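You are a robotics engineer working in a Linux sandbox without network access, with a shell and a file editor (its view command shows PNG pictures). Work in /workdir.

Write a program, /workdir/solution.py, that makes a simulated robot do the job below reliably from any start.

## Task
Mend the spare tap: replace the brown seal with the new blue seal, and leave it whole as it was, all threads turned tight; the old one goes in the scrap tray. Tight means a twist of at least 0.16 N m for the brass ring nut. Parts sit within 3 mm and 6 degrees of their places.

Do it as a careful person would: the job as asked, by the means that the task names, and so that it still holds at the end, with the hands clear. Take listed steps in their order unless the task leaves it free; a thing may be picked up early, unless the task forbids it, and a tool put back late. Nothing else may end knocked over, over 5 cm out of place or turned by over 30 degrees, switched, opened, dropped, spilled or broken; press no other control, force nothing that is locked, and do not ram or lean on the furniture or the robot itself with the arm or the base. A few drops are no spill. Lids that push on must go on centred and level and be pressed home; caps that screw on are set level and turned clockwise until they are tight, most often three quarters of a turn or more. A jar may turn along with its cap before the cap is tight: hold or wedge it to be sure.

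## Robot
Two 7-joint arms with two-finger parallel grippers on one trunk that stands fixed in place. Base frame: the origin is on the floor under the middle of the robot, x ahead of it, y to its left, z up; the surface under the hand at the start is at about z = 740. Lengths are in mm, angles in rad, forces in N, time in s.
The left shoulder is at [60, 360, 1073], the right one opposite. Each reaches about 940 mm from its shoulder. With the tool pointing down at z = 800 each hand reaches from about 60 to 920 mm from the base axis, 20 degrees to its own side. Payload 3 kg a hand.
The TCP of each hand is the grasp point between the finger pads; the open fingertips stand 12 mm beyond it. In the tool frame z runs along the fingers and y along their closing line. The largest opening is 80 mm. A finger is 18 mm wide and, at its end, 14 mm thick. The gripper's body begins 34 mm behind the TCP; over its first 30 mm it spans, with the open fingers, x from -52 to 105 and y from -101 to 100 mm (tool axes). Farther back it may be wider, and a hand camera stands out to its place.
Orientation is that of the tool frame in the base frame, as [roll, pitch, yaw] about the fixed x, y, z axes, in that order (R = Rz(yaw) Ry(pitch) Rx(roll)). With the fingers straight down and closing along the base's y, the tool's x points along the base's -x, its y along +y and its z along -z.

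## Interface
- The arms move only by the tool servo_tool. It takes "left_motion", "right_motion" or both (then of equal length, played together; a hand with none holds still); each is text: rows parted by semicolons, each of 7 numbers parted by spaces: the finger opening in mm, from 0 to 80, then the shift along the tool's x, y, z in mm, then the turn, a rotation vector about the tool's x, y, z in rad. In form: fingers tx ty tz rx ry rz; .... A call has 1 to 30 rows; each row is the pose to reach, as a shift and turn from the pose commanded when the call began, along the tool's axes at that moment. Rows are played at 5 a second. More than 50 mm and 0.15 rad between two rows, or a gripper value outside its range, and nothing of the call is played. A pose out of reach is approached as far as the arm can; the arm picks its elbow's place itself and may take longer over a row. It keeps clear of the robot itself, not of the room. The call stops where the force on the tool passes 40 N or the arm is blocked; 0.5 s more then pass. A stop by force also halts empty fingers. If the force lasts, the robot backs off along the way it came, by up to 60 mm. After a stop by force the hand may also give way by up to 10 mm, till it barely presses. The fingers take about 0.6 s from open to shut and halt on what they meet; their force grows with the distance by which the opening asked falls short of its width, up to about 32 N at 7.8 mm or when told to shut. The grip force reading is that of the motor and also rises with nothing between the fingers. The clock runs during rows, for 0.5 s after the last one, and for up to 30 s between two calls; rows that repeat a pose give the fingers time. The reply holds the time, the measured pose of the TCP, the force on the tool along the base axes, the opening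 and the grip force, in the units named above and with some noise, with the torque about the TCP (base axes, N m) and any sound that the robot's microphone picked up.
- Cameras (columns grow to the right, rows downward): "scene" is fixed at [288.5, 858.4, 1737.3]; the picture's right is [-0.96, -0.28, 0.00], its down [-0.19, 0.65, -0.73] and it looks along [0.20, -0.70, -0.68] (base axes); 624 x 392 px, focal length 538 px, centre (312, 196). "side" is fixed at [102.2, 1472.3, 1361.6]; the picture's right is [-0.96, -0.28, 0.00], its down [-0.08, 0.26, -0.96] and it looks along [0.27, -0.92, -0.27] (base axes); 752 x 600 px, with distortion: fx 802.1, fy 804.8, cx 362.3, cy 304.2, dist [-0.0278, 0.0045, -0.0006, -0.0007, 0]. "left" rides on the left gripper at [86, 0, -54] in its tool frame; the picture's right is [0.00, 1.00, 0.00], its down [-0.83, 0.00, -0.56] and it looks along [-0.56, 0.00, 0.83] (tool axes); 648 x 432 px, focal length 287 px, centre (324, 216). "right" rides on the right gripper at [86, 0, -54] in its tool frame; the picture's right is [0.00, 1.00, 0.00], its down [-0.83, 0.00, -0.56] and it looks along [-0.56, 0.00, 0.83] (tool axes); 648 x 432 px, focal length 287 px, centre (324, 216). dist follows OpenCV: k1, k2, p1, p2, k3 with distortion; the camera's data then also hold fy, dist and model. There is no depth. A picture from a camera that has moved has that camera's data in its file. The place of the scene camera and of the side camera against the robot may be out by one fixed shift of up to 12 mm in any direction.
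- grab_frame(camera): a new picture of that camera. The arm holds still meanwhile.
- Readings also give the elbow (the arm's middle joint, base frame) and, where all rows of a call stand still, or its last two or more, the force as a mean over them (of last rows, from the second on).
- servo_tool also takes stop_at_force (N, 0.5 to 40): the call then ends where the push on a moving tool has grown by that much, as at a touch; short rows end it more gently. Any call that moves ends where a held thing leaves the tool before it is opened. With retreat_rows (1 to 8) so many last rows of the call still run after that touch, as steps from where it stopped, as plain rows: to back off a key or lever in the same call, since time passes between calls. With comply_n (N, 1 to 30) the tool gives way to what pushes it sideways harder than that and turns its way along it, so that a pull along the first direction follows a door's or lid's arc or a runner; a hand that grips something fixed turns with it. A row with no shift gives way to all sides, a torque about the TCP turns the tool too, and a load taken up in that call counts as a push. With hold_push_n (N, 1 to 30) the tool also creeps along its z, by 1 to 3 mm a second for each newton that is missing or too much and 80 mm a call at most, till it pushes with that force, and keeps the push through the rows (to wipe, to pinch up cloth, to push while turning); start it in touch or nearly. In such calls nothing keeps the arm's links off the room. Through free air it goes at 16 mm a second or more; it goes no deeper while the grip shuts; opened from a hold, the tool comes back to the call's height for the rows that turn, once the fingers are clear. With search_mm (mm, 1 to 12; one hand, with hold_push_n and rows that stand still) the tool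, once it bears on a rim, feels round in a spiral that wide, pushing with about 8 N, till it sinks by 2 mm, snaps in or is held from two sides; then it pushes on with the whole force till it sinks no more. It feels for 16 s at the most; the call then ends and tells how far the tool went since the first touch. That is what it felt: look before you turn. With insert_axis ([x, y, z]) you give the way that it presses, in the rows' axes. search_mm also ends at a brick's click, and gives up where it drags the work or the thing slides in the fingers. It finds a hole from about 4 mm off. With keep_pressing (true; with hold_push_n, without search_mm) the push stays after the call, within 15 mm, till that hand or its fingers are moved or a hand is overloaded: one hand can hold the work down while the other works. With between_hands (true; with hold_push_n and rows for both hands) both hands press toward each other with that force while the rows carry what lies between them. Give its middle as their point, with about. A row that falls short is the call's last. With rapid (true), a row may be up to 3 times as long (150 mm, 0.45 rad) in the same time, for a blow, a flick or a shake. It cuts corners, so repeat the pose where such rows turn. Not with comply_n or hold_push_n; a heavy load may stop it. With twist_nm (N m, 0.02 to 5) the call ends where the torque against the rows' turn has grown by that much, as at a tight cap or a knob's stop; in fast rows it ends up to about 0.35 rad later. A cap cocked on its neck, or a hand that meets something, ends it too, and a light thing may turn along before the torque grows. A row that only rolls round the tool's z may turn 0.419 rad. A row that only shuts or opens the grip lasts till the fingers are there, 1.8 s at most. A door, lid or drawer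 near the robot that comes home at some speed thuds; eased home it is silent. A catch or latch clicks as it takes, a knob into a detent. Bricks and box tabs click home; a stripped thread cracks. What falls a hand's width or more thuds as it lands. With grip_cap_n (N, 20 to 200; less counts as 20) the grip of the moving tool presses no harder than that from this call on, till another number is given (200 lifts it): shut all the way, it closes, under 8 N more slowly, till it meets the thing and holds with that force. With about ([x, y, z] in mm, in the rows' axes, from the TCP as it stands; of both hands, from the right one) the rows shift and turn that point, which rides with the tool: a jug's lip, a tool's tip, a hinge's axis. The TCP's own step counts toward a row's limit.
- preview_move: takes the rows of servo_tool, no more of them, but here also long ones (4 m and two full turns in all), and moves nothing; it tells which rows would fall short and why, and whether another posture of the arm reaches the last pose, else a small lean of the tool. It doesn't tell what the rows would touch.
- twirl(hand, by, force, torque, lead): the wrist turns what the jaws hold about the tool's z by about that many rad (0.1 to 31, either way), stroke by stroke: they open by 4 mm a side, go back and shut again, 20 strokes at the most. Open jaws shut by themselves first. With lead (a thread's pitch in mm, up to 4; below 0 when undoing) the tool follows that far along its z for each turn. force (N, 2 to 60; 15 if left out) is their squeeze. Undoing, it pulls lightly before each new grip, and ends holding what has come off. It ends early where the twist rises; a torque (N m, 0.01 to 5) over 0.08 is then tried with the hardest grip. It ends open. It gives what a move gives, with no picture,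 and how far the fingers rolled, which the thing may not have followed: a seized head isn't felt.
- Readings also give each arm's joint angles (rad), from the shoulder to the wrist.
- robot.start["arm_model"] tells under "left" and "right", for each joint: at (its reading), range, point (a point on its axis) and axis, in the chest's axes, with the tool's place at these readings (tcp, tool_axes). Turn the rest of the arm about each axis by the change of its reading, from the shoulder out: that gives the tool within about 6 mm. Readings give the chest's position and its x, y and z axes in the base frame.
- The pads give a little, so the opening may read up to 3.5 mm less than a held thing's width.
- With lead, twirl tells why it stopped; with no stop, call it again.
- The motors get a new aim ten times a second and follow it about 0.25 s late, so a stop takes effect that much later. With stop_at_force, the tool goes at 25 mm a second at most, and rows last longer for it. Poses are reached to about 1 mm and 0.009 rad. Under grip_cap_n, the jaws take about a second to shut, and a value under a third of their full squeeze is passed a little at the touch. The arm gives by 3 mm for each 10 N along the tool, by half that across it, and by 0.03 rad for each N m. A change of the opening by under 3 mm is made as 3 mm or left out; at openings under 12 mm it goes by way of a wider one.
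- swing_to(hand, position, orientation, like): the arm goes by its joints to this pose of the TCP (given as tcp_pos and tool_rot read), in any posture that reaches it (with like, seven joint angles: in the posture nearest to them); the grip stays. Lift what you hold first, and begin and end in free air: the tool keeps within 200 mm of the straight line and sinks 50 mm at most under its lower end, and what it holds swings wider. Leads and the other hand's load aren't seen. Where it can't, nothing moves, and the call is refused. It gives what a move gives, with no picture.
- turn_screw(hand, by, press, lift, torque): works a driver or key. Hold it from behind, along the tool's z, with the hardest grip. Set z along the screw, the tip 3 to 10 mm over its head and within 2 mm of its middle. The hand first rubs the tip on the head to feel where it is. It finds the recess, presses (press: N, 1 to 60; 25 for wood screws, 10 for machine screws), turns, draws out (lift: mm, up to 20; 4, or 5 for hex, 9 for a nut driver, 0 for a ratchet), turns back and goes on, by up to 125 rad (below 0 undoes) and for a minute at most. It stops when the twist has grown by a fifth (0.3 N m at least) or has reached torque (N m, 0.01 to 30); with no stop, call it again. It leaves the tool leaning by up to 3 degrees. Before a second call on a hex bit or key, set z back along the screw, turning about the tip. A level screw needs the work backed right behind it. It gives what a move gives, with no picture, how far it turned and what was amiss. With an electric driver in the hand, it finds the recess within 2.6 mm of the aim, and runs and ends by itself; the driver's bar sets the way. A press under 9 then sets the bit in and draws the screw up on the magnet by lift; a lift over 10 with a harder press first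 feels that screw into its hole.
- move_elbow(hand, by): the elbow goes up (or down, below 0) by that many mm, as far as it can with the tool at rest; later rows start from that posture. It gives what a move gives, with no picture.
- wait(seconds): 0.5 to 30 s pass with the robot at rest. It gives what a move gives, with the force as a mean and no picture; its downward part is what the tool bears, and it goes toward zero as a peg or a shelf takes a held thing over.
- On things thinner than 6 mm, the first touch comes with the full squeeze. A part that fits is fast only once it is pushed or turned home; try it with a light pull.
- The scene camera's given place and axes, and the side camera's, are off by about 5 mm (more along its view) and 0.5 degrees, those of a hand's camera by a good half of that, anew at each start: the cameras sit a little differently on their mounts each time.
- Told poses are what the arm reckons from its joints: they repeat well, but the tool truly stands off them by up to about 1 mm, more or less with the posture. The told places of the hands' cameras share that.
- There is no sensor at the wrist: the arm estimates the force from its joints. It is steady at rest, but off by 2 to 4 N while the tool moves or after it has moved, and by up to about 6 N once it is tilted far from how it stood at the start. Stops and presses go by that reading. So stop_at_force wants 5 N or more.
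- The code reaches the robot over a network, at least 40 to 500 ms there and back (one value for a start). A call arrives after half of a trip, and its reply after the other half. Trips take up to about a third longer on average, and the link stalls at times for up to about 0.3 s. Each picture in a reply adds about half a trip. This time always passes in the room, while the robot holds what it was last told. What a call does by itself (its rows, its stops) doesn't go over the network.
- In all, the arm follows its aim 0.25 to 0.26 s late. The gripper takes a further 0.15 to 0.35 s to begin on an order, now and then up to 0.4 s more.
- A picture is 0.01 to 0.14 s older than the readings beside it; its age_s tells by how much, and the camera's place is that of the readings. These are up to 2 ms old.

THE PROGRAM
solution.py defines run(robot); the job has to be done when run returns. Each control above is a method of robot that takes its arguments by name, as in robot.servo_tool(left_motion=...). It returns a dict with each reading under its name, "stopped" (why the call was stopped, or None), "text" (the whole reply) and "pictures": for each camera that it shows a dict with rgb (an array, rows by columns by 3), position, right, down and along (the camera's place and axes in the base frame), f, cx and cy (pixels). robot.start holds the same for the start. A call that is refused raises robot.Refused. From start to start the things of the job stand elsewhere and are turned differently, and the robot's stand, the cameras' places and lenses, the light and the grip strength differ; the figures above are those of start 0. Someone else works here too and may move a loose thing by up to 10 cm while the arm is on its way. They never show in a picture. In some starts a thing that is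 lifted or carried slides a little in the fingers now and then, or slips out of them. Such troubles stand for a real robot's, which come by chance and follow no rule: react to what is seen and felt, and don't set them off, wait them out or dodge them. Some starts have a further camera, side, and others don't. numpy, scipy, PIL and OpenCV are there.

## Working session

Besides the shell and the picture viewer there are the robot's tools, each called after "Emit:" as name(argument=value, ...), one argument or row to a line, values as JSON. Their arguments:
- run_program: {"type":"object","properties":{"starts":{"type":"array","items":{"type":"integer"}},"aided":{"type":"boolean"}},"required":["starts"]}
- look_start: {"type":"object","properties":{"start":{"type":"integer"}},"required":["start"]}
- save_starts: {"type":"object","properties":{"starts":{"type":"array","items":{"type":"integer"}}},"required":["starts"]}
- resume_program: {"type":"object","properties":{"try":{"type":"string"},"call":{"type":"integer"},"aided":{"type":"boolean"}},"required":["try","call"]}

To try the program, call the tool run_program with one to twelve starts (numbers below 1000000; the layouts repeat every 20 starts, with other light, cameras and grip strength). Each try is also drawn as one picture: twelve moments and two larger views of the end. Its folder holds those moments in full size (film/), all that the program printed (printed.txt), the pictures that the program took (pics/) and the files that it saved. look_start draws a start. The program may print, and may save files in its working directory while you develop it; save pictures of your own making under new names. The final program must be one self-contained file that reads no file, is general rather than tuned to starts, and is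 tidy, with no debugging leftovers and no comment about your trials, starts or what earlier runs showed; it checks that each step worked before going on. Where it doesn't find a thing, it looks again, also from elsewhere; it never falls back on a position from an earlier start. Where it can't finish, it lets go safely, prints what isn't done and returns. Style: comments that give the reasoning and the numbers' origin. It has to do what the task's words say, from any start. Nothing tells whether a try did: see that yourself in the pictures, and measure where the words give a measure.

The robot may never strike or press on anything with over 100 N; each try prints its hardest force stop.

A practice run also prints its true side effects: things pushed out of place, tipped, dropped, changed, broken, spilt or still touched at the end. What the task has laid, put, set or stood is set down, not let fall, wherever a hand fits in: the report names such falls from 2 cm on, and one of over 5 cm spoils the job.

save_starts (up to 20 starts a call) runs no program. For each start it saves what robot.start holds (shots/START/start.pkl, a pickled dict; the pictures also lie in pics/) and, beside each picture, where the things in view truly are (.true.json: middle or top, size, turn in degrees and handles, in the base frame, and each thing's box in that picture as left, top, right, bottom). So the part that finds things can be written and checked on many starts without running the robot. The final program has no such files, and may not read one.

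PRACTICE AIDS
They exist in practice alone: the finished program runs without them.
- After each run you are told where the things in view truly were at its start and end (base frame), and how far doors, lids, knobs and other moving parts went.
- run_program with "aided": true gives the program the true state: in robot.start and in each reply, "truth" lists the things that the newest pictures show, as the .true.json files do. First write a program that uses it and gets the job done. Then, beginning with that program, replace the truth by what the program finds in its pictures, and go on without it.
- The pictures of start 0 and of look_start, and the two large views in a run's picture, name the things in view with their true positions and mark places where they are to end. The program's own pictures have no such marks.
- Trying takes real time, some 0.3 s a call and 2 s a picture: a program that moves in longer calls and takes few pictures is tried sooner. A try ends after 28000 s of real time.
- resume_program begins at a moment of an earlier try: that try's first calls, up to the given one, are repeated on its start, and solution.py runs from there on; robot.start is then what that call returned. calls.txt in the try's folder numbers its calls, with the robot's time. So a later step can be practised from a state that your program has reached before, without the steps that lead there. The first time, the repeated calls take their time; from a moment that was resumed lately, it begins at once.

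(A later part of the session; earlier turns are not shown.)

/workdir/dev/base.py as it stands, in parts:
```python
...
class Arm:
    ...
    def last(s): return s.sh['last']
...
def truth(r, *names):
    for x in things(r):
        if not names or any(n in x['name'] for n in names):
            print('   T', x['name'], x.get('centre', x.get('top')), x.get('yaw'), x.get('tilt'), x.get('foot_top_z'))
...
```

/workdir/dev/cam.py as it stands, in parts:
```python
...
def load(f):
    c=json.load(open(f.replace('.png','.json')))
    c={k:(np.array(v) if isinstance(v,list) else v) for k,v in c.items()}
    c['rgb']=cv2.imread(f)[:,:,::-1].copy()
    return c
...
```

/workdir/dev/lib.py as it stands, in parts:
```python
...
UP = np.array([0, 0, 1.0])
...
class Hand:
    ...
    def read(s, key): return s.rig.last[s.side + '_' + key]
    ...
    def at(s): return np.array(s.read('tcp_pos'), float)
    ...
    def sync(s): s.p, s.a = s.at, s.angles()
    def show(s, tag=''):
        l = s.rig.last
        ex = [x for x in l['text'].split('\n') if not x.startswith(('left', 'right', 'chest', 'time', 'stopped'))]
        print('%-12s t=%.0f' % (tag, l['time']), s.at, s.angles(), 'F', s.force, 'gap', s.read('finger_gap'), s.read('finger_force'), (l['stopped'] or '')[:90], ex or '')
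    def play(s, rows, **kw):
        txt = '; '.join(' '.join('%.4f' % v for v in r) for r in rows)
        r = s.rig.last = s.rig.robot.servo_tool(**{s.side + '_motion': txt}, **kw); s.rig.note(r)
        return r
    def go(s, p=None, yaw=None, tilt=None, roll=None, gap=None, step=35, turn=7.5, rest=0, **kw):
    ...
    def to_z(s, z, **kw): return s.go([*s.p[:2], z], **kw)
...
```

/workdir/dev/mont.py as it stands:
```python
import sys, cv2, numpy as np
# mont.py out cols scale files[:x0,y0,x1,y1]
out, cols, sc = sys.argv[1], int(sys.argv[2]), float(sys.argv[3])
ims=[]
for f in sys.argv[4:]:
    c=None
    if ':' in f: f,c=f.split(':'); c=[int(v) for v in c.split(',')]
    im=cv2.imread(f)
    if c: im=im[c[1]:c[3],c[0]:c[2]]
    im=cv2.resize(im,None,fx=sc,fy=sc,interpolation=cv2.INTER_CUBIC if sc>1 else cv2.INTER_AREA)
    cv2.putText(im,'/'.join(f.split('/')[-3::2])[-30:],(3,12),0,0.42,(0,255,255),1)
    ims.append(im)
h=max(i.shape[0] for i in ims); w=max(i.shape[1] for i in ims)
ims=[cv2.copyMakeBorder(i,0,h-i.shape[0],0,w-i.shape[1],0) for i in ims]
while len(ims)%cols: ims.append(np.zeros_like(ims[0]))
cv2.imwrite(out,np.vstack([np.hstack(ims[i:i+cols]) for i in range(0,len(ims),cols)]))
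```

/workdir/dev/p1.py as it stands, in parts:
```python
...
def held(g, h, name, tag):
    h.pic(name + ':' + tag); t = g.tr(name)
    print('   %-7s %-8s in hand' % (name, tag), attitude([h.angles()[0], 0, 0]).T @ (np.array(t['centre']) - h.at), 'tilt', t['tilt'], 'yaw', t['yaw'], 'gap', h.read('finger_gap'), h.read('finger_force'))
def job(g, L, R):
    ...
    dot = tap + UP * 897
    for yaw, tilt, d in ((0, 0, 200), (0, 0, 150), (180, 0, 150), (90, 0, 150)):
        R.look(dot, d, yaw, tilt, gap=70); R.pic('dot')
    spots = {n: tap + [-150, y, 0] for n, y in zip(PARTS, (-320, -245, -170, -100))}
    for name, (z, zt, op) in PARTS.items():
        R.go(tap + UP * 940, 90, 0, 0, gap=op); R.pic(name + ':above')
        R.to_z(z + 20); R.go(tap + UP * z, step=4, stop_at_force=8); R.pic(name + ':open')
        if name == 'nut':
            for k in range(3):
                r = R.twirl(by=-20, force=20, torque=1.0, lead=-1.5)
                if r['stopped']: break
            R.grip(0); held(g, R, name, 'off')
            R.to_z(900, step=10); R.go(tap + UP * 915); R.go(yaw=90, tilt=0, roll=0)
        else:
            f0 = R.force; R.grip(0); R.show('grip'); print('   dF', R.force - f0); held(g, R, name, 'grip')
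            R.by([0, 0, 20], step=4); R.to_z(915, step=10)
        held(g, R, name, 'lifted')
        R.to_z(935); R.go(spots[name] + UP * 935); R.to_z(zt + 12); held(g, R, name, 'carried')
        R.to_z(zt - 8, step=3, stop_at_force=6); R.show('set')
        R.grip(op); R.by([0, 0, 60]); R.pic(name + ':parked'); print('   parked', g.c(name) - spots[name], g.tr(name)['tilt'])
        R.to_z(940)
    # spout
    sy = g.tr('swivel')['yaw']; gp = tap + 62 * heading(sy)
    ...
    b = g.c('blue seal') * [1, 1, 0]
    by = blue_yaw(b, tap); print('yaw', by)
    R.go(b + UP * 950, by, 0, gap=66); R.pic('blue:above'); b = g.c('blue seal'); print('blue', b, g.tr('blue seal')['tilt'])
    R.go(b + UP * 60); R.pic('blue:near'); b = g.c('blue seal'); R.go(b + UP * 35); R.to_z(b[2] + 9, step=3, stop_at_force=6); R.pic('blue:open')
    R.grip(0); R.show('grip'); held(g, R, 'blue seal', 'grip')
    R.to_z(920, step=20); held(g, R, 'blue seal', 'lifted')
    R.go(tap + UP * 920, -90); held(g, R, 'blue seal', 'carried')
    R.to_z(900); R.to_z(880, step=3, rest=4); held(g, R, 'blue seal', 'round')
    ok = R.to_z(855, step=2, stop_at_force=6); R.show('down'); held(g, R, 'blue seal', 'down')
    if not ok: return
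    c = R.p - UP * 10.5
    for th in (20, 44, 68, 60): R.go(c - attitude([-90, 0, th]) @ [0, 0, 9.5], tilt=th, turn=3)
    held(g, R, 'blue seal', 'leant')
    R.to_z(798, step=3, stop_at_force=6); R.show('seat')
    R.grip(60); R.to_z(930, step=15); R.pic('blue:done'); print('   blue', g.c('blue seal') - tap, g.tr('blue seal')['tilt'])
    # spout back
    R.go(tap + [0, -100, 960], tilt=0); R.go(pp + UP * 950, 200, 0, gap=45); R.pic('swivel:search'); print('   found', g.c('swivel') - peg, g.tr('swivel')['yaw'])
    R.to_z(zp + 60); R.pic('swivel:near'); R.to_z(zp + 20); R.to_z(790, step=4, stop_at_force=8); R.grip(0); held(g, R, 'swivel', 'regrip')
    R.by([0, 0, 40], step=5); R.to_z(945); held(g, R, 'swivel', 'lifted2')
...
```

Emit:
run_program(
  starts=[4,5,6,7,8,9],
  aided=true,
)

```text
start 4: the program ran to its end; ended at 367 s after 173 calls; force stops 0; side effects: mt seal is still touched; picture: runs/040_start4/film.png
truly, at the start (base frame, mm): foot gasket middle [685.0, -100.0, 777.0], turned -90.0 degrees; foot flange middle [685.0, -100.0, 785.0], turned -90.0 degrees; blue seal middle [585.0, 22.0, 756.0], turned -78.0 degrees; swivel spout middle [621.0, -55.0, 839.0], turned 145.0 degrees; slip ring middle [685.0, -99.0, 840.0], turned -90.0 degrees; dome cover middle [685.0, -100.0, 856.0], turned -90.0 degrees; chrome handle middle [685.0, -137.0, 887.0], turned -90.0 degrees; brown seal middle [685.0, -100.0, 795.0], turned -90.0 degrees; scrap top [755.0, 110.0, 744.0], turned -90.0 degrees; swan neck spout middle [675.0, 380.0, 810.0], turned -90.0 degrees; ring rest middle [571.0, 91.0, 746.0], turned -78.0 degrees; scrap tray middle [755.0, 110.0, 751.0], turned -90.0 degrees; blue knob middle [575.0, 390.0, 753.0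], turned -90.0 degrees; clear housing middle [665.0, 480.0, 804.0], turned -90.0 degrees; clear housing middle [565.0, 480.0, 804.0], turned -90.0 degrees; clear housing middle [765.0, 480.0, 804.0], turned -90.0 degrees
truly, at the end (base frame, mm): foot gasket middle [685.0, -100.0, 777.0], turned -90.0 degrees; foot flange middle [685.0, -100.0, 785.0], turned -90.0 degrees; blue seal middle [684.0, -100.0, 856.0], turned -79.0 degrees; swivel spout middle [691.0, -306.0, 791.0], turned -160.0 degrees; slip ring middle [535.0, -199.0, 744.0], turned -88.0 degrees; valve cartridge middle [685.0, -100.0, 853.0], turned -90.0 degrees; brass ring nut middle [535.0, -271.0, 748.0], turned 134.0 degrees; dome cover middle [535.0, -344.0, 752.0], turned -90.0 degrees; chrome handle middle [534.0, -456.0, 758.0], turned -90.0 degrees; brown seal middle [758.0, 111.0, 748.0], turned -89.0 degrees; scrap top [755.0, 110.0, 744.0], turned -90.0 degrees; leaflet middle [925.0, -122.0, 873.0], turned -90.0 degrees; scrap tray middle [755.0, 110.0, 751.0], turned -90.0 degrees; ring rest middle [570.0, 91.0, 746.0], turned -79.0 degrees; swan neck spout middle [675.0, 380.0, 810.0], turned -90.0 degrees
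hand [-1.1  0.5  9.6] tilt 0 yaw -79.0 gap 23.0 33.7
   blue seal round    in hand [-0.9  0.4 10.4] tilt 0 yaw -79.0 gap 49.0 36.2
down         t=367 [684.5 -99.1 866.1] [-89.87  -0.21   0.  ] F [ 1.9  0.9 -1.3] gap 49.0 36.2 stopped in row 10 (right hand): the force on the tool changed by as much as was asked; the 
   blue seal down     in hand [-0.9 -0.5 10.1] tilt 0 yaw -79.0 gap 49.0 36.2
END

start 5: the program ran to its end; ended at 516 s after 279 calls; force stops 0; side effects: none; picture: runs/040_start5/film.png
truly, at the start (base frame, mm): foot gasket middle [685.0, -100.0, 777.0], turned -90.0 degrees; foot flange middle [685.0, -100.0, 785.0], turned -90.0 degrees; blue seal middle [579.0, -65.0, 756.0], turned -66.0 degrees; swivel spout middle [621.0, -55.0, 839.0], turned 145.0 degrees; slip ring middle [685.0, -100.0, 840.0], turned -90.0 degrees; dome cover middle [685.0, -100.0, 856.0], turned -90.0 degrees; chrome handle middle [685.0, -137.0, 887.0], turned -90.0 degrees; brown seal middle [685.0, -100.0, 795.0], turned -90.0 degrees; scrap top [755.0, 110.0, 744.0], turned -90.0 degrees; swan neck spout middle [675.0, 379.0, 810.0], turned -90.0 degrees; clear housing middle [665.0, 480.0, 804.0], turned -90.0 degrees; clear housing middle [565.0, 480.0, 804.0], turned -90.0 degrees; blue knob middle [575.0, 390.0, 753.0], turned -90.0 degrees; clear housing middle [765.0, 480.0, 804.0], turned -90.0 degrees; scrap tray middle [755.0, 110.0, 751.0], turned -90.0 degrees
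truly, at the end (base frame, mm): foot gasket middle [685.0, -100.0, 777.0], turned -90.0 degrees; foot flange middle [685.0, -100.0, 785.0], turned -90.0 degrees; blue seal middle [685.0, -100.0, 795.0], turned -127.0 degrees; swivel spout middle [622.0, -54.0, 839.0], turned 144.0 degrees; slip ring middle [685.0, -100.0, 840.0], turned -150.0 degrees; dome cover middle [685.0, -100.0, 856.0], turned -90.0 degrees; chrome handle middle [685.0, -138.0, 887.0], turned -90.0 degrees; brown seal middle [757.0, 113.0, 748.0], turned -91.0 degrees; scrap top [754.0, 110.0, 744.0], turned -90.0 degrees; ring rest middle [550.0, -2.0, 746.0], turned -65.0 degrees; leaflet middle [924.0, -33.0, 873.0], turned -89.0 degrees; clear housing middle [565.0, 480.0, 804.0], turned -90.0 degrees; scrap tray middle [754.0, 110.0, 751.0], turned -90.0 degrees; clear housing middle [665.0, 480.0, 804.0], turned -90.0 degrees; blue knob middle [575.0, 390.0, 753.0], turned -90.0 degrees; swan neck spout middle [675.0, 379.0, 810.0], turned -90.0 degrees
[685.5 -99.5 888.3] [90.22  0.09  0.  ] F [-0.2  0.9  0. ] gap 37.8 40.6 stopped in row 11 (right hand): the force on the tool changed by as much as was asked; the 
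   handle  seat     in hand [38.5   0.65  0.3 ] tilt 0 yaw -90.0 gap 37.8 40.6
push25       t=512 [685.8 -98.9 886.6] [90.1   0.09 -0.  ] F [-10.   -1.2  25.4] gap 37.8 39.6  ['heard: snap']
   done handle [  0. -38. 887.] -90.0 0
END

start 6: the program ran to its end; ended at 320 s after 173 calls; force stops 0; side effects: mt seal is still touched; picture: runs/040_start6/film.png
truly, at the start (base frame, mm): foot gasket middle [735.0, -50.0, 777.0], turned -90.0 degrees; foot flange middle [735.0, -50.0, 785.0], turned -90.0 degrees; blue seal middle [618.0, 131.0, 756.0], turned -83.0 degrees; swivel spout middle [671.0, -5.0, 839.0], turned 145.0 degrees; slip ring middle [735.0, -49.0, 840.0], turned -90.0 degrees; dome cover middle [735.0, -50.0, 856.0], turned -90.0 degrees; chrome handle middle [735.0, -87.0, 887.0], turned -90.0 degrees; brown seal middle [735.0, -50.0, 795.0], turned -90.0 degrees; scrap top [805.0, 160.0, 744.0], turned -90.0 degrees; ring rest middle [609.0, 201.0, 746.0], turned -83.0 degrees; blue knob middle [625.0, 440.0, 753.0], turned -90.0 degrees; swan neck spout middle [725.0, 430.0, 810.0], turned -90.0 degrees; clear housing middle [615.0, 530.0, 804.0], turned -90.0 degrees; scrap tray middle [805.0, 160.0, 751.0], turned -90.0 degrees; clear housing middle [715.0, 530.0, 804.0], turned -90.0 degrees
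truly, at the end (base frame, mm): foot gasket middle [735.0, -50.0, 777.0], turned -90.0 degrees; foot flange middle [735.0, -50.0, 785.0], turned -90.0 degrees; blue seal middle [735.0, -47.0, 859.0], turned -85.0 degrees; swivel spout middle [740.0, -256.0, 791.0], turned -161.0 degrees; slip ring middle [586.0, -149.0, 744.0], turned -86.0 degrees; valve cartridge middle [735.0, -50.0, 853.0], turned -90.0 degrees; brass ring nut middle [586.0, -221.0, 748.0], turned -102.0 degrees; dome cover middle [585.0, -295.0, 752.0], turned -98.0 degrees; chrome handle middle [585.0, -406.0, 758.0], turned -90.0 degrees; brown seal middle [803.0, 161.0, 748.0], turned -88.0 degrees; scrap top [805.0, 159.0, 744.0], turned -89.0 degrees; leaflet middle [974.0, -39.0, 873.0], turned -91.0 degrees; scrap tray middle [805.0, 159.0, 751.0], turned -89.0 degrees; ring rest middle [605.0, 201.0, 746.0], turned -85.0 degrees; clear housing middle [615.0, 530.0, 804.0], turned -90.0 degrees; blue knob middle [625.0, 440.0, 753.0], turned -90.0 degrees
-0.5  0.5 10.3] tilt 0 yaw -83.0 gap 22.7 36.2
   blue seal round    in hand [ 1.2   0.51 10.  ] tilt 0 yaw -85.0 gap 49.6 36.4
down         t=320 [734.3 -49.  869.1] [-89.59   0.21   0.  ] F [-0.7  0.6  0.6] gap 49.6 36.2 stopped in row 8 (right hand): the force on the tool changed by as much as was asked; the  
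   blue seal down     in hand [ 1.99  0.71 10.1 ] tilt 0 yaw -85.0 gap 49.6 36.2
END

start 7: the program crashed; ended at 9 s after 9 calls; force stops 0; side effects: none; picture: runs/040_start7/film.png
truly, at the start (base frame, mm): foot gasket middle [685.0, -100.0, 777.0], turned -90.0 degrees; foot flange middle [685.0, -100.0, 785.0], turned -90.0 degrees; blue seal middle [633.0, 113.0, 756.0], turned -83.0 degrees; swivel spout middle [621.0, -55.0, 839.0], turned 145.0 degrees; slip ring middle [685.0, -99.0, 840.0], turned -90.0 degrees; dome cover middle [685.0, -100.0, 856.0], turned -90.0 degrees; chrome handle middle [685.0, -137.0, 887.0], turned -90.0 degrees; brown seal middle [685.0, -100.0, 795.0], turned -90.0 degrees; scrap top [755.0, 110.0, 744.0], turned -90.0 degrees; ring rest middle [625.0, 183.0, 746.0], turned -83.0 degrees
truly, at the end (base frame, mm): foot gasket middle [685.0, -100.0, 777.0], turned -90.0 degrees; foot flange middle [685.0, -100.0, 785.0], turned -90.0 degrees; blue seal middle [633.0, 113.0, 756.0], turned -83.0 degrees; swivel spout middle [621.0, -55.0, 839.0], turned 145.0 degrees; slip ring middle [685.0, -99.0, 840.0], turned -90.0 degrees; dome cover middle [685.0, -100.0, 856.0], turned -90.0 degrees; chrome handle middle [685.0, -137.0, 887.0], turned -90.0 degrees; brown seal middle [685.0, -100.0, 795.0], turned -90.0 degrees; scrap top [755.0, 110.0, 744.0], turned -90.0 degrees; clear housing middle [565.0, 480.0, 804.0], turned -90.0 degrees; blue knob middle [575.0, 390.0, 753.0], turned -90.0 degrees; clear housing middle [665.0, 480.0, 804.0], turned -90.0 degrees; swan neck spout middle [675.0, 380.0, 810.0], turned -90.0 degrees; leaflet middle [925.0, -95.0, 873.0], turned -91.0 degrees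; ring rest middle [625.0, 183.0, 746.0], turned -83.0 degrees; clear housing middle [765.0, 480.0, 804.0], turned -90.0 degrees

Traceback (most recent call last):
  File "solution.py", line 99, in run
    try: run2(robot)
         ~~~~^^^^^^^
  File "solution.py", line 103, in run2
    try: job(g, L, R); print('END')
         ~~~^^^^^^^^^
  File "solution.py", line 114, in job
    tap = g.c('dome') * [1, 1, 0]; print('tap', tap, 'blue', g.c('blue seal'), 'tray', g.c('scrap tray'))
                                                                                       ~~~^^^^^^^^^^^^^^
  File "solution.py", line 23, in c
    def c(s, name): return np.array(s.tr(name)['centre'], float)
                                    ~~~~^^^^^^
  File "solution.py", line 21, in tr
    k = [n for n in s.truth if name in n][0]
        ~~~~~~~~~~~~~~~~~~~~~~~~~~~~~~~~~^^^
IndexError: list index out of range

start 8: the program ran to its end; ended at 362 s after 173 calls; force stops 0; side effects: mt seal is still touched; picture: runs/040_start8/film.png
truly, at the start (base frame, mm): foot gasket middle [735.0, -200.0, 777.0], turned -90.0 degrees; foot flange middle [735.0, -200.0, 785.0], turned -90.0 degrees; blue seal middle [600.0, 11.0, 756.0], turned -119.0 degrees; swivel spout middle [671.0, -155.0, 839.0], turned 145.0 degrees; slip ring middle [735.0, -200.0, 840.0], turned -90.0 degrees; dome cover middle [735.0, -200.0, 856.0], turned -90.0 degrees; chrome handle middle [735.0, -237.0, 887.0], turned -90.0 degrees; brown seal middle [735.0, -200.0, 795.0], turned -90.0 degrees; scrap top [805.0, 10.0, 744.0], turned -90.0 degrees
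truly, at the end (base frame, mm): foot gasket middle [735.0, -200.0, 777.0], turned -90.0 degrees; foot flange middle [735.0, -200.0, 785.0], turned -90.0 degrees; blue seal middle [734.0, -197.0, 859.0], turned -119.0 degrees; swivel spout middle [741.0, -407.0, 791.0], turned -160.0 degrees; slip ring middle [585.0, -301.0, 744.0], turned -79.0 degrees; valve cartridge middle [735.0, -200.0, 853.0], turned -90.0 degrees; brass ring nut middle [585.0, -371.0, 748.0], turned 78.0 degrees; dome cover middle [585.0, -445.0, 752.0], turned -90.0 degrees; chrome handle middle [585.0, -557.0, 758.0], turned -90.0 degrees; brown seal middle [805.0, 12.0, 748.0], turned -92.0 degrees; scrap top [803.0, 9.0, 744.0], turned -90.0 degrees; leaflet middle [972.0, -201.0, 873.0], turned -89.0 degrees; scrap tray middle [803.0, 9.0, 751.0], turned -90.0 degrees; clear housing middle [615.0, 380.0, 804.0], turned -90.0 degrees; ring rest middle [633.0, 73.0, 746.0], turned -119.0 degrees; clear housing middle [715.0, 380.0, 804.0], turned -90.0 degrees
0.6 0.7 8. ] tilt 0 yaw -120.0 gap 23.0 35.2
   blue seal round    in hand [2.3  0.01 9.9 ] tilt 0 yaw -119.0 gap 49.3 36.0
down         t=362 [ 734.  -199.6  869.1] [-89.7    0.09   0.  ] F [ 0.7 -2.1  2.4] gap 49.3 36.2 stopped in row 8 (right hand): the force on the tool changed by as much as was asked; the  
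   blue seal down     in hand [ 2.6   0.01 10.1 ] tilt 0 yaw -119.0 gap 49.3 36.2
END

start 9: the program crashed; ended at 9 s after 9 calls; force stops 0; side effects: none; picture: runs/040_start9/film.png
truly, at the start (base frame, mm): foot gasket middle [685.0, -100.0, 777.0], turned -90.0 degrees; foot flange middle [685.0, -100.0, 785.0], turned -90.0 degrees; blue seal middle [546.0, -15.0, 756.0], turned -97.0 degrees; swivel spout middle [621.0, -55.0, 839.0], turned 145.0 degrees; slip ring middle [685.0, -100.0, 840.0], turned -90.0 degrees; dome cover middle [685.0, -100.0, 856.0], turned -90.0 degrees; chrome handle middle [685.0, -137.0, 887.0], turned -90.0 degrees; brown seal middle [685.0, -100.0, 795.0], turned -90.0 degrees; scrap top [755.0, 110.0, 744.0], turned -90.0 degrees; ring rest middle [555.0, 54.0, 746.0], turned -97.0 degrees; clear housing middle [565.0, 480.0, 804.0], turned -90.0 degrees; blue knob middle [575.0, 390.0, 753.0], turned -90.0 degrees; swan neck spout middle [675.0, 379.0, 810.0], turned -90.0 degrees
truly, at the end (base frame, mm): foot gasket middle [685.0, -100.0, 777.0], turned -90.0 degrees; foot flange middle [685.0, -100.0, 785.0], turned -90.0 degrees; blue seal middle [546.0, -15.0, 756.0], turned -97.0 degrees; swivel spout middle [621.0, -55.0, 839.0], turned 145.0 degrees; slip ring middle [685.0, -100.0, 840.0], turned -90.0 degrees; dome cover middle [685.0, -100.0, 856.0], turned -90.0 degrees; chrome handle middle [685.0, -137.0, 887.0], turned -90.0 degrees; brown seal middle [685.0, -100.0, 795.0], turned -90.0 degrees; scrap top [755.0, 110.0, 744.0], turned -90.0 degrees; clear housing middle [565.0, 480.0, 804.0], turned -90.0 degrees; blue knob middle [575.0, 390.0, 753.0], turned -90.0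 degrees; clear housing middle [665.0, 480.0, 804.0], turned -90.0 degrees; swan neck spout middle [675.0, 379.0, 810.0], turned -90.0 degrees; ring rest middle [555.0, 54.0, 746.0], turned -97.0 degrees; leaflet middle [925.0, -21.0, 873.0], turned -88.0 degrees; clear housing middle [765.0, 480.0, 804.0], turned -90.0 degrees

Traceback (most recent call last):
  File "solution.py", line 99, in run
    try: run2(robot)
         ~~~~^^^^^^^
  File "solution.py", line 103, in run2
    try: job(g, L, R); print('END')
         ~~~^^^^^^^^^
  File "solution.py", line 114, in job
    tap = g.c('dome') * [1, 1, 0]; print('tap', tap, 'blue', g.c('blue seal'), 'tray', g.c('scrap tray'))
                                                                                       ~~~^^^^^^^^^^^^^^
  File "solution.py", line 23, in c
    def c(s, name): return np.array(s.tr(name)['centre'], float)
                                    ~~~~^^^^^^
  File "solution.py", line 21, in tr
    k = [n for n in s.truth if name in n][0]
        ~~~~~~~~~~~~~~~~~~~~~~~~~~~~~~~~~^^^
IndexError: list index out of range
```

```bash
cd /workdir && cat > dev/an.py <<'E'
import sys,pickle,numpy as np,re
# changes of things that are not in hand, and in-hand slides
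for d in sys.argv[1:]:
    print('==',d); log=pickle.load(open(d+'/log.pkl','rb')); last={}
    for l in log:
        for n,t in l['truth'].items():
            if 'centre' not in t or 'housing' in n or 'leaflet' in n: continue
            c=np.array(t['centre']); key=l['tag'].split(':')[0]
            if n in last and np.linalg.norm(c-last[n])>4 and key not in n: print('   moved',n,last[n],'->',c,'at',l['tag'])
            last[n]=c
    cur=None
    for x in open(d+'/out.txt'):
        m=re.match(r'   (\w+( seal)?) +(\w+) +in hand \[(.*)\] tilt (\d+)',x)
        if m:
            v=np.array(m.group(4).split(),float)
            if cur and cur[0]==m.group(1) and m.group(3) not in('regrip','grip','hung','off','leant') and (np.linalg.norm(v-cur[1])>2.6 or abs(int(m.group(5))-cur[2])>3) and not(m.group(1)=='brown' and m.group(3) in('lifted','carried')): print('   slide',cur,x.strip())
            cur=(m.group(1),v,int(m.group(5)))
        elif x.startswith(('STOP','OFF','DROP','search')): print('  ',x.strip()[:150])
E
python3 dev/an.py runs/040_start{4,5,6,8}; python3 dev/mont.py /tmp/m.png 2 1 runs/040_start7/pics/007_right.png runs/040_start9/pics/007_right.png runs/040_start6/pics/007_right.png runs/040_start8/pics/007_right.png; ls runs/040_start7/pics
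```

```text
== runs/040_start4
   slide ('brown', array([ 4.74,  0.85, 11.2 ]), 0) brown   up       in hand [ 4.97 -0.01 11.4 ] tilt 7 yaw -89.0 gap 49.3 35.6
== runs/040_start5
   OFF [-0.1  -0.99  3.54] t=305 [ 684.9 -109.8  851.6] [-89.96   0.31  68.07] F [-1.4 -4.3  5.7] gap 49.1 40.0
== runs/040_start6
   moved ring rest [609. 201. 746.] -> [605. 202. 746.] at blue seal:grip
   slide ('handle', array([36.5 , -0.61,  0.3 ]), 0) handle  carried  in hand [37.4  -0.41  4.3 ] tilt 4 yaw -90.0 gap 37.5 36.1
   slide ('nut', array([-0.23,  0.97,  8.5 ]), 1) nut     lifted   in hand [ 1.4   0.42 11.1 ] tilt 0 yaw -101.0 gap 48.4 34.6
== runs/040_start8
   OFF [-3.3  0.  -0.9] t=340 [596.7  11.  949.1] [-89.76   0.09   0.  ] F [-2.7 -3.5 -0.9] gap 65.8 0.1
   slide ('blue seal', array([0.6, 0.7, 8. ]), 0) blue seal round    in hand [2.3  0.01 9.9 ] tilt 0 yaw -119.0 gap 49.3 36.0
000_left.json
000_left.png
000_right.json
000_right.png
000_scene.json
000_scene.png
000_side.json
000_side.png
002_left.json
002_left.png
004_left.json
004_left.png
007_right.json
007_right.png
008_scene.json
008_scene.png
010_right.json
010_right.png
```

View /tmp/m.png

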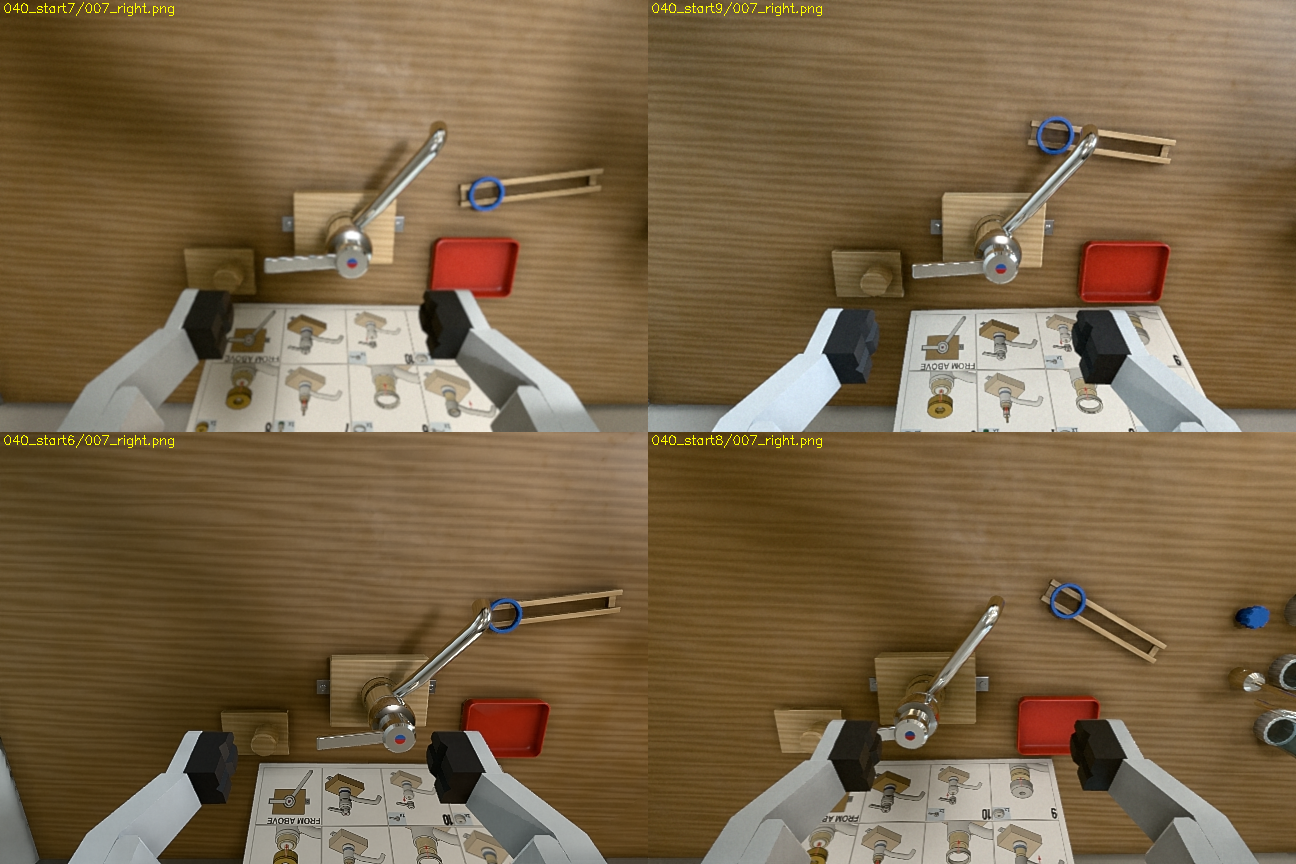

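```bash
cd /workdir && grep -E "in hand|parked|set  " runs/040_start6/out.txt | cut -c1-100; grep -E "twirl|nut|touch|push|done|spout|blue " runs/040_start5/out.txt | cut -c1-170 | tail -32
```

```text
   handle  grip     in hand [36.8  -0.21  0.8 ] tilt 0 yaw -90.0 gap 37.5 35.9
   handle  lifted   in hand [36.5  -0.61  0.3 ] tilt 0 yaw -90.0 gap 37.5 36.1
   handle  carried  in hand [37.4  -0.41  4.3 ] tilt 4 yaw -90.0 gap 37.5 36.1
set          t=38 [ 584.5 -369.9  760.9] [89.99 -0.02 -0.11] F [-0.8  0.3  0.4] gap 37.5 36.6 stoppe
   parked [  0. -36. 758.] 0
   dome    grip     in hand [-0.4 -0.4  4.7] tilt 0 yaw -90.0 gap 56.3 35.8
   dome    lifted   in hand [-0.2 -0.7  4.6] tilt 0 yaw -90.0 gap 56.3 35.8
   dome    carried  in hand [-1.2 -0.2  6.8] tilt 0 yaw -98.0 gap 55.7 32.5
set          t=62 [ 585.2 -295.3  759.2] [90.1   0.09 -0.11] F [-1.   0.  -0.2] gap 55.4 33.0 stoppe
   parked [  0.   0. 752.] 0
   nut     off      in hand [-0.23  0.97  8.5 ] tilt 1 yaw 38.0 gap 48.7 35.2
   nut     lifted   in hand [ 1.4   0.42 11.1 ] tilt 0 yaw -101.0 gap 48.4 34.6
   nut     carried  in hand [ 1.5 -0.4 10.9] tilt 0 yaw -102.0 gap 48.4 34.4
set          t=190 [ 585.5 -219.9  759.3] [90.22 -0.03 -0.23] F [-1.   0.7  0.6] gap 48.4 34.6 stopp
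   parked [  1.  -1. 748.] 0
   slip    grip     in hand [-0.1 -0.  11.4] tilt 2 yaw -86.0 gap 49.8 35.8
   slip    lifted   in hand [-0.2 -0.  10.7] tilt 2 yaw -86.0 gap 49.8 36.1
   slip    carried  in hand [-0.2  0.1 11.6] tilt 2 yaw -86.0 gap 49.8 36.2
set          t=212 [ 585.6 -150.   756. ] [90.1  -0.03 -0.17] F [ 0.4  0.1 -0.2] gap 49.8 35.7 stopp
   parked [  1.   1. 744.] 0
   swivel  grip     in hand [-16.89   0.15   1.  ] tilt 2 yaw 146.0 gap 18.8 35.9
   swivel  lifted   in hand [-17.53   0.39   0.5 ] tilt 0 yaw 146.0 gap 18.8 36.1
   swivel  carried  in hand [-18.14   1.6   -0.4 ] tilt 0 yaw -160.0 gap 18.8 35.9
   swivel  peg1     in hand [-18.19   1.06   0.2 ] tilt 0 yaw -160.0 gap 18.8 35.8
   swivel  peg2     in hand [-17.66   1.03   1.4 ] tilt 0 yaw -160.0 gap 18.8 35.8
   swivel  pegged   in hand [-18.     0.81   0.1 ] tilt 1 yaw -160.0 gap 18.8 35.9
   parked [-75. -26. 791.] -161.0 3
   brown   grip     in hand [ 3.57 -0.19 12.9 ] tilt 0 yaw -90.0 gap 49.6 36.1
   brown   up       in hand [ 3.18 -0.29 13.  ] tilt 0 yaw -90.0 gap 49.6 36.1
   brown   hung     in hand [ 3.39  0.08 19.5 ] tilt 45 yaw -94.0 gap 60.5 0.1
   brown   regrip   in hand [-2.35 -0.11 -6.5 ] tilt 45 yaw -94.0 gap 49.6 36.1
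   brown   lifted   in hand [-2.74 -0.22  1.1 ] tilt 45 yaw -92.0 gap 22.7 35.6
   brown   carried  in hand [-3.53 -0.71  0.  ] tilt 6 yaw -87.0 gap 22.7 35.6
set          t=288 [806.3 159.  758.9] [104.67  -0.19  19.88] F [0.5 1.1 2. ] gap 22.7 36.3 stopped 
   blue seal grip     in hand [0.8  0.21 9.9 ] tilt 1 yaw -83.0 gap 22.7 35.3
   blue seal lifted   in hand [ 0.6  0.4 10.3] tilt 0 yaw -83.0 gap 22.7 35.4
   blue seal carried  in hand [-0.5  0.5 10.3] tilt 0 yaw -83.0 gap 22.7 36.2
   blue seal round    in hand [ 1.2   0.51 10.  ] tilt 0 yaw -85.0 gap 49.6 36.4
   blue seal down     in hand [ 1.99  0.71 10.1 ] tilt 0 yaw -85.0 gap 49.6 36.2
   touch [ 707.  -301.4  793.5] [ 1.9  0.  -4. ]
blue [579. -65. 756.] 0
   blue seal grip     in hand [-0.3  -0.52  9.7 ] tilt 0 yaw -65.0 gap 22.7 39.8
   blue seal lifted   in hand [-0.41  0.7   8.9 ] tilt 0 yaw -65.0 gap 22.7 39.8
   blue seal carried  in hand [-0.8 -0.5  9.7] tilt 0 yaw -125.0 gap 22.7 39.7
   blue seal round    in hand [-0.8  0.1 10.5] tilt 0 yaw -124.0 gap 49.1 40.2
   blue seal down     in hand [-0.8  0.5 11. ] tilt 0 yaw -124.0 gap 49.1 40.0
   blue seal leant    in hand [9.2  0.65 9.2 ] tilt 3 yaw -123.0 gap 49.1 40.2
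   blue [  0.   0. 795.] 0
   touch [635.4 -65.4 838.7] [-0.2  0.  -3.3]
spout down   t=342 [635.4 -65.4 838.7] [145.21  -0.21  -3.27] F [-0.2  0.  -3.3] gap 18.6 39.1 stopped in row 24 (right hand): the force on the tool changed by as much as
   spout [-65.  45. 838.] 145.0 3
   touch [685.  -99.  850.1] [-1.7  0.7  1.3]
touch        t=365 [685.  -99.  850.1] [90.39 -0.32  0.11] F [-1.7  0.7  1.3] gap 49.4 39.5 stopped in row 24 (right hand): the force on the tool changed by as much as wa
   done slip [  0.   1. 840.] -86.0 3
   found nut [ 1. -1.  0.] -102.0
   nut     regrip   in hand [ 0.8 -0.   7.6] tilt 0 yaw -102.0 gap 48.6 40.2
   nut     hover    in hand [0.2 0.3 7. ] tilt 0 yaw -102.0 gap 48.6 39.9
   touch [685.1 -99.5 864. ] [-0.8 -0.7 -1.6]
touch        t=387 [685.1 -99.5 864. ] [89.99 -0.32 -0.  ] F [-0.8 -0.7 -1.6] gap 48.6 40.0 stopped in row 18 (right hand): the force on the tool changed by as much as wa
   nut     seat     in hand [0.5 0.1 7. ] tilt 0 yaw -102.0 gap 48.6 40.0
twirl        t=464 [ 685.4 -100.2  860. ] [-39.11   0.03  -0.17] F [-1.3  1.5 -0.4] gap 73.7 0.1 the twist at the wrist rose to the torque asked for ['fingers rolled: 18.
   nut [ 685. -100.  852.] -102.0 spout 144.0
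   done nut [  0.   0. 852.] -102.0 0
   touch [685.5 -99.8 861.2] [-1.  -1.  -0.5]
touch        t=487 [685.5 -99.8 861.2] [89.99  0.09 -0.11] F [-1.  -1.  -0.5] gap 56.2 39.7 stopped in row 20 (right hand): the force on the tool changed by as much as wa
push25       t=489 [684.9 -99.5 857.7] [89.99 -0.09 -0.23] F [-9.9 -5.4 24. ] gap 56.2 40.2  ['heard: snap']
   done dome [  0.   0. 856.] -90.0 0
   touch [685.5 -99.5 888.3] [-0.2  0.9  0. ]
touch        t=510 [685.5 -99.5 888.3] [90.22  0.09  0.  ] F [-0.2  0.9  0. ] gap 37.8 40.6 stopped in row 11 (right hand): the force on the tool changed by as much as wa
push25       t=512 [685.8 -98.9 886.6] [90.1   0.09 -0.  ] F [-10.   -1.2  25.4] gap 37.8 39.6  ['heard: snap']
   done handle [  0. -38. 887.] -90.0 0
```

```bash
cd /workdir && python3 - <<'E'
s=open('/workdir/dev/p1.py').read()
s=s.replace("g.c('scrap tray')","np.array(g.truth['scrap']['top'], float)")
s=s.replace("""    ok = R.to_z(855, step=2, stop_at_force=6); R.show('down'); held(g, R, 'blue seal', 'down')
    if not ok: return
    c = R.p - UP * 10.5""","""    for k in range(3):
        ok = R.to_z(855, step=2, stop_at_force=6); R.show('down'); held(g, R, 'blue seal', 'down')
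        if R.at[2] < 858: break
        R.play([[0, 0, 0, 0, 0, 0, 0]] * 5, hold_push_n=5, search_mm=4); R.show('search'); R.sync(); held(g, R, 'blue seal', 'searched')
        if R.at[2] < 858: R.go([*R.at[:2], 855], -90, 0, 0); break
    else: return
    c = R.p - UP * 10.5""")
s=s.replace("[-400:]","[-150:]")
open('/workdir/dev/p1.py','w').write(s)
open('/workdir/solution.py','w').write(open('/workdir/dev/lib.py').read()+s)
E
```

```text
(no output)
```

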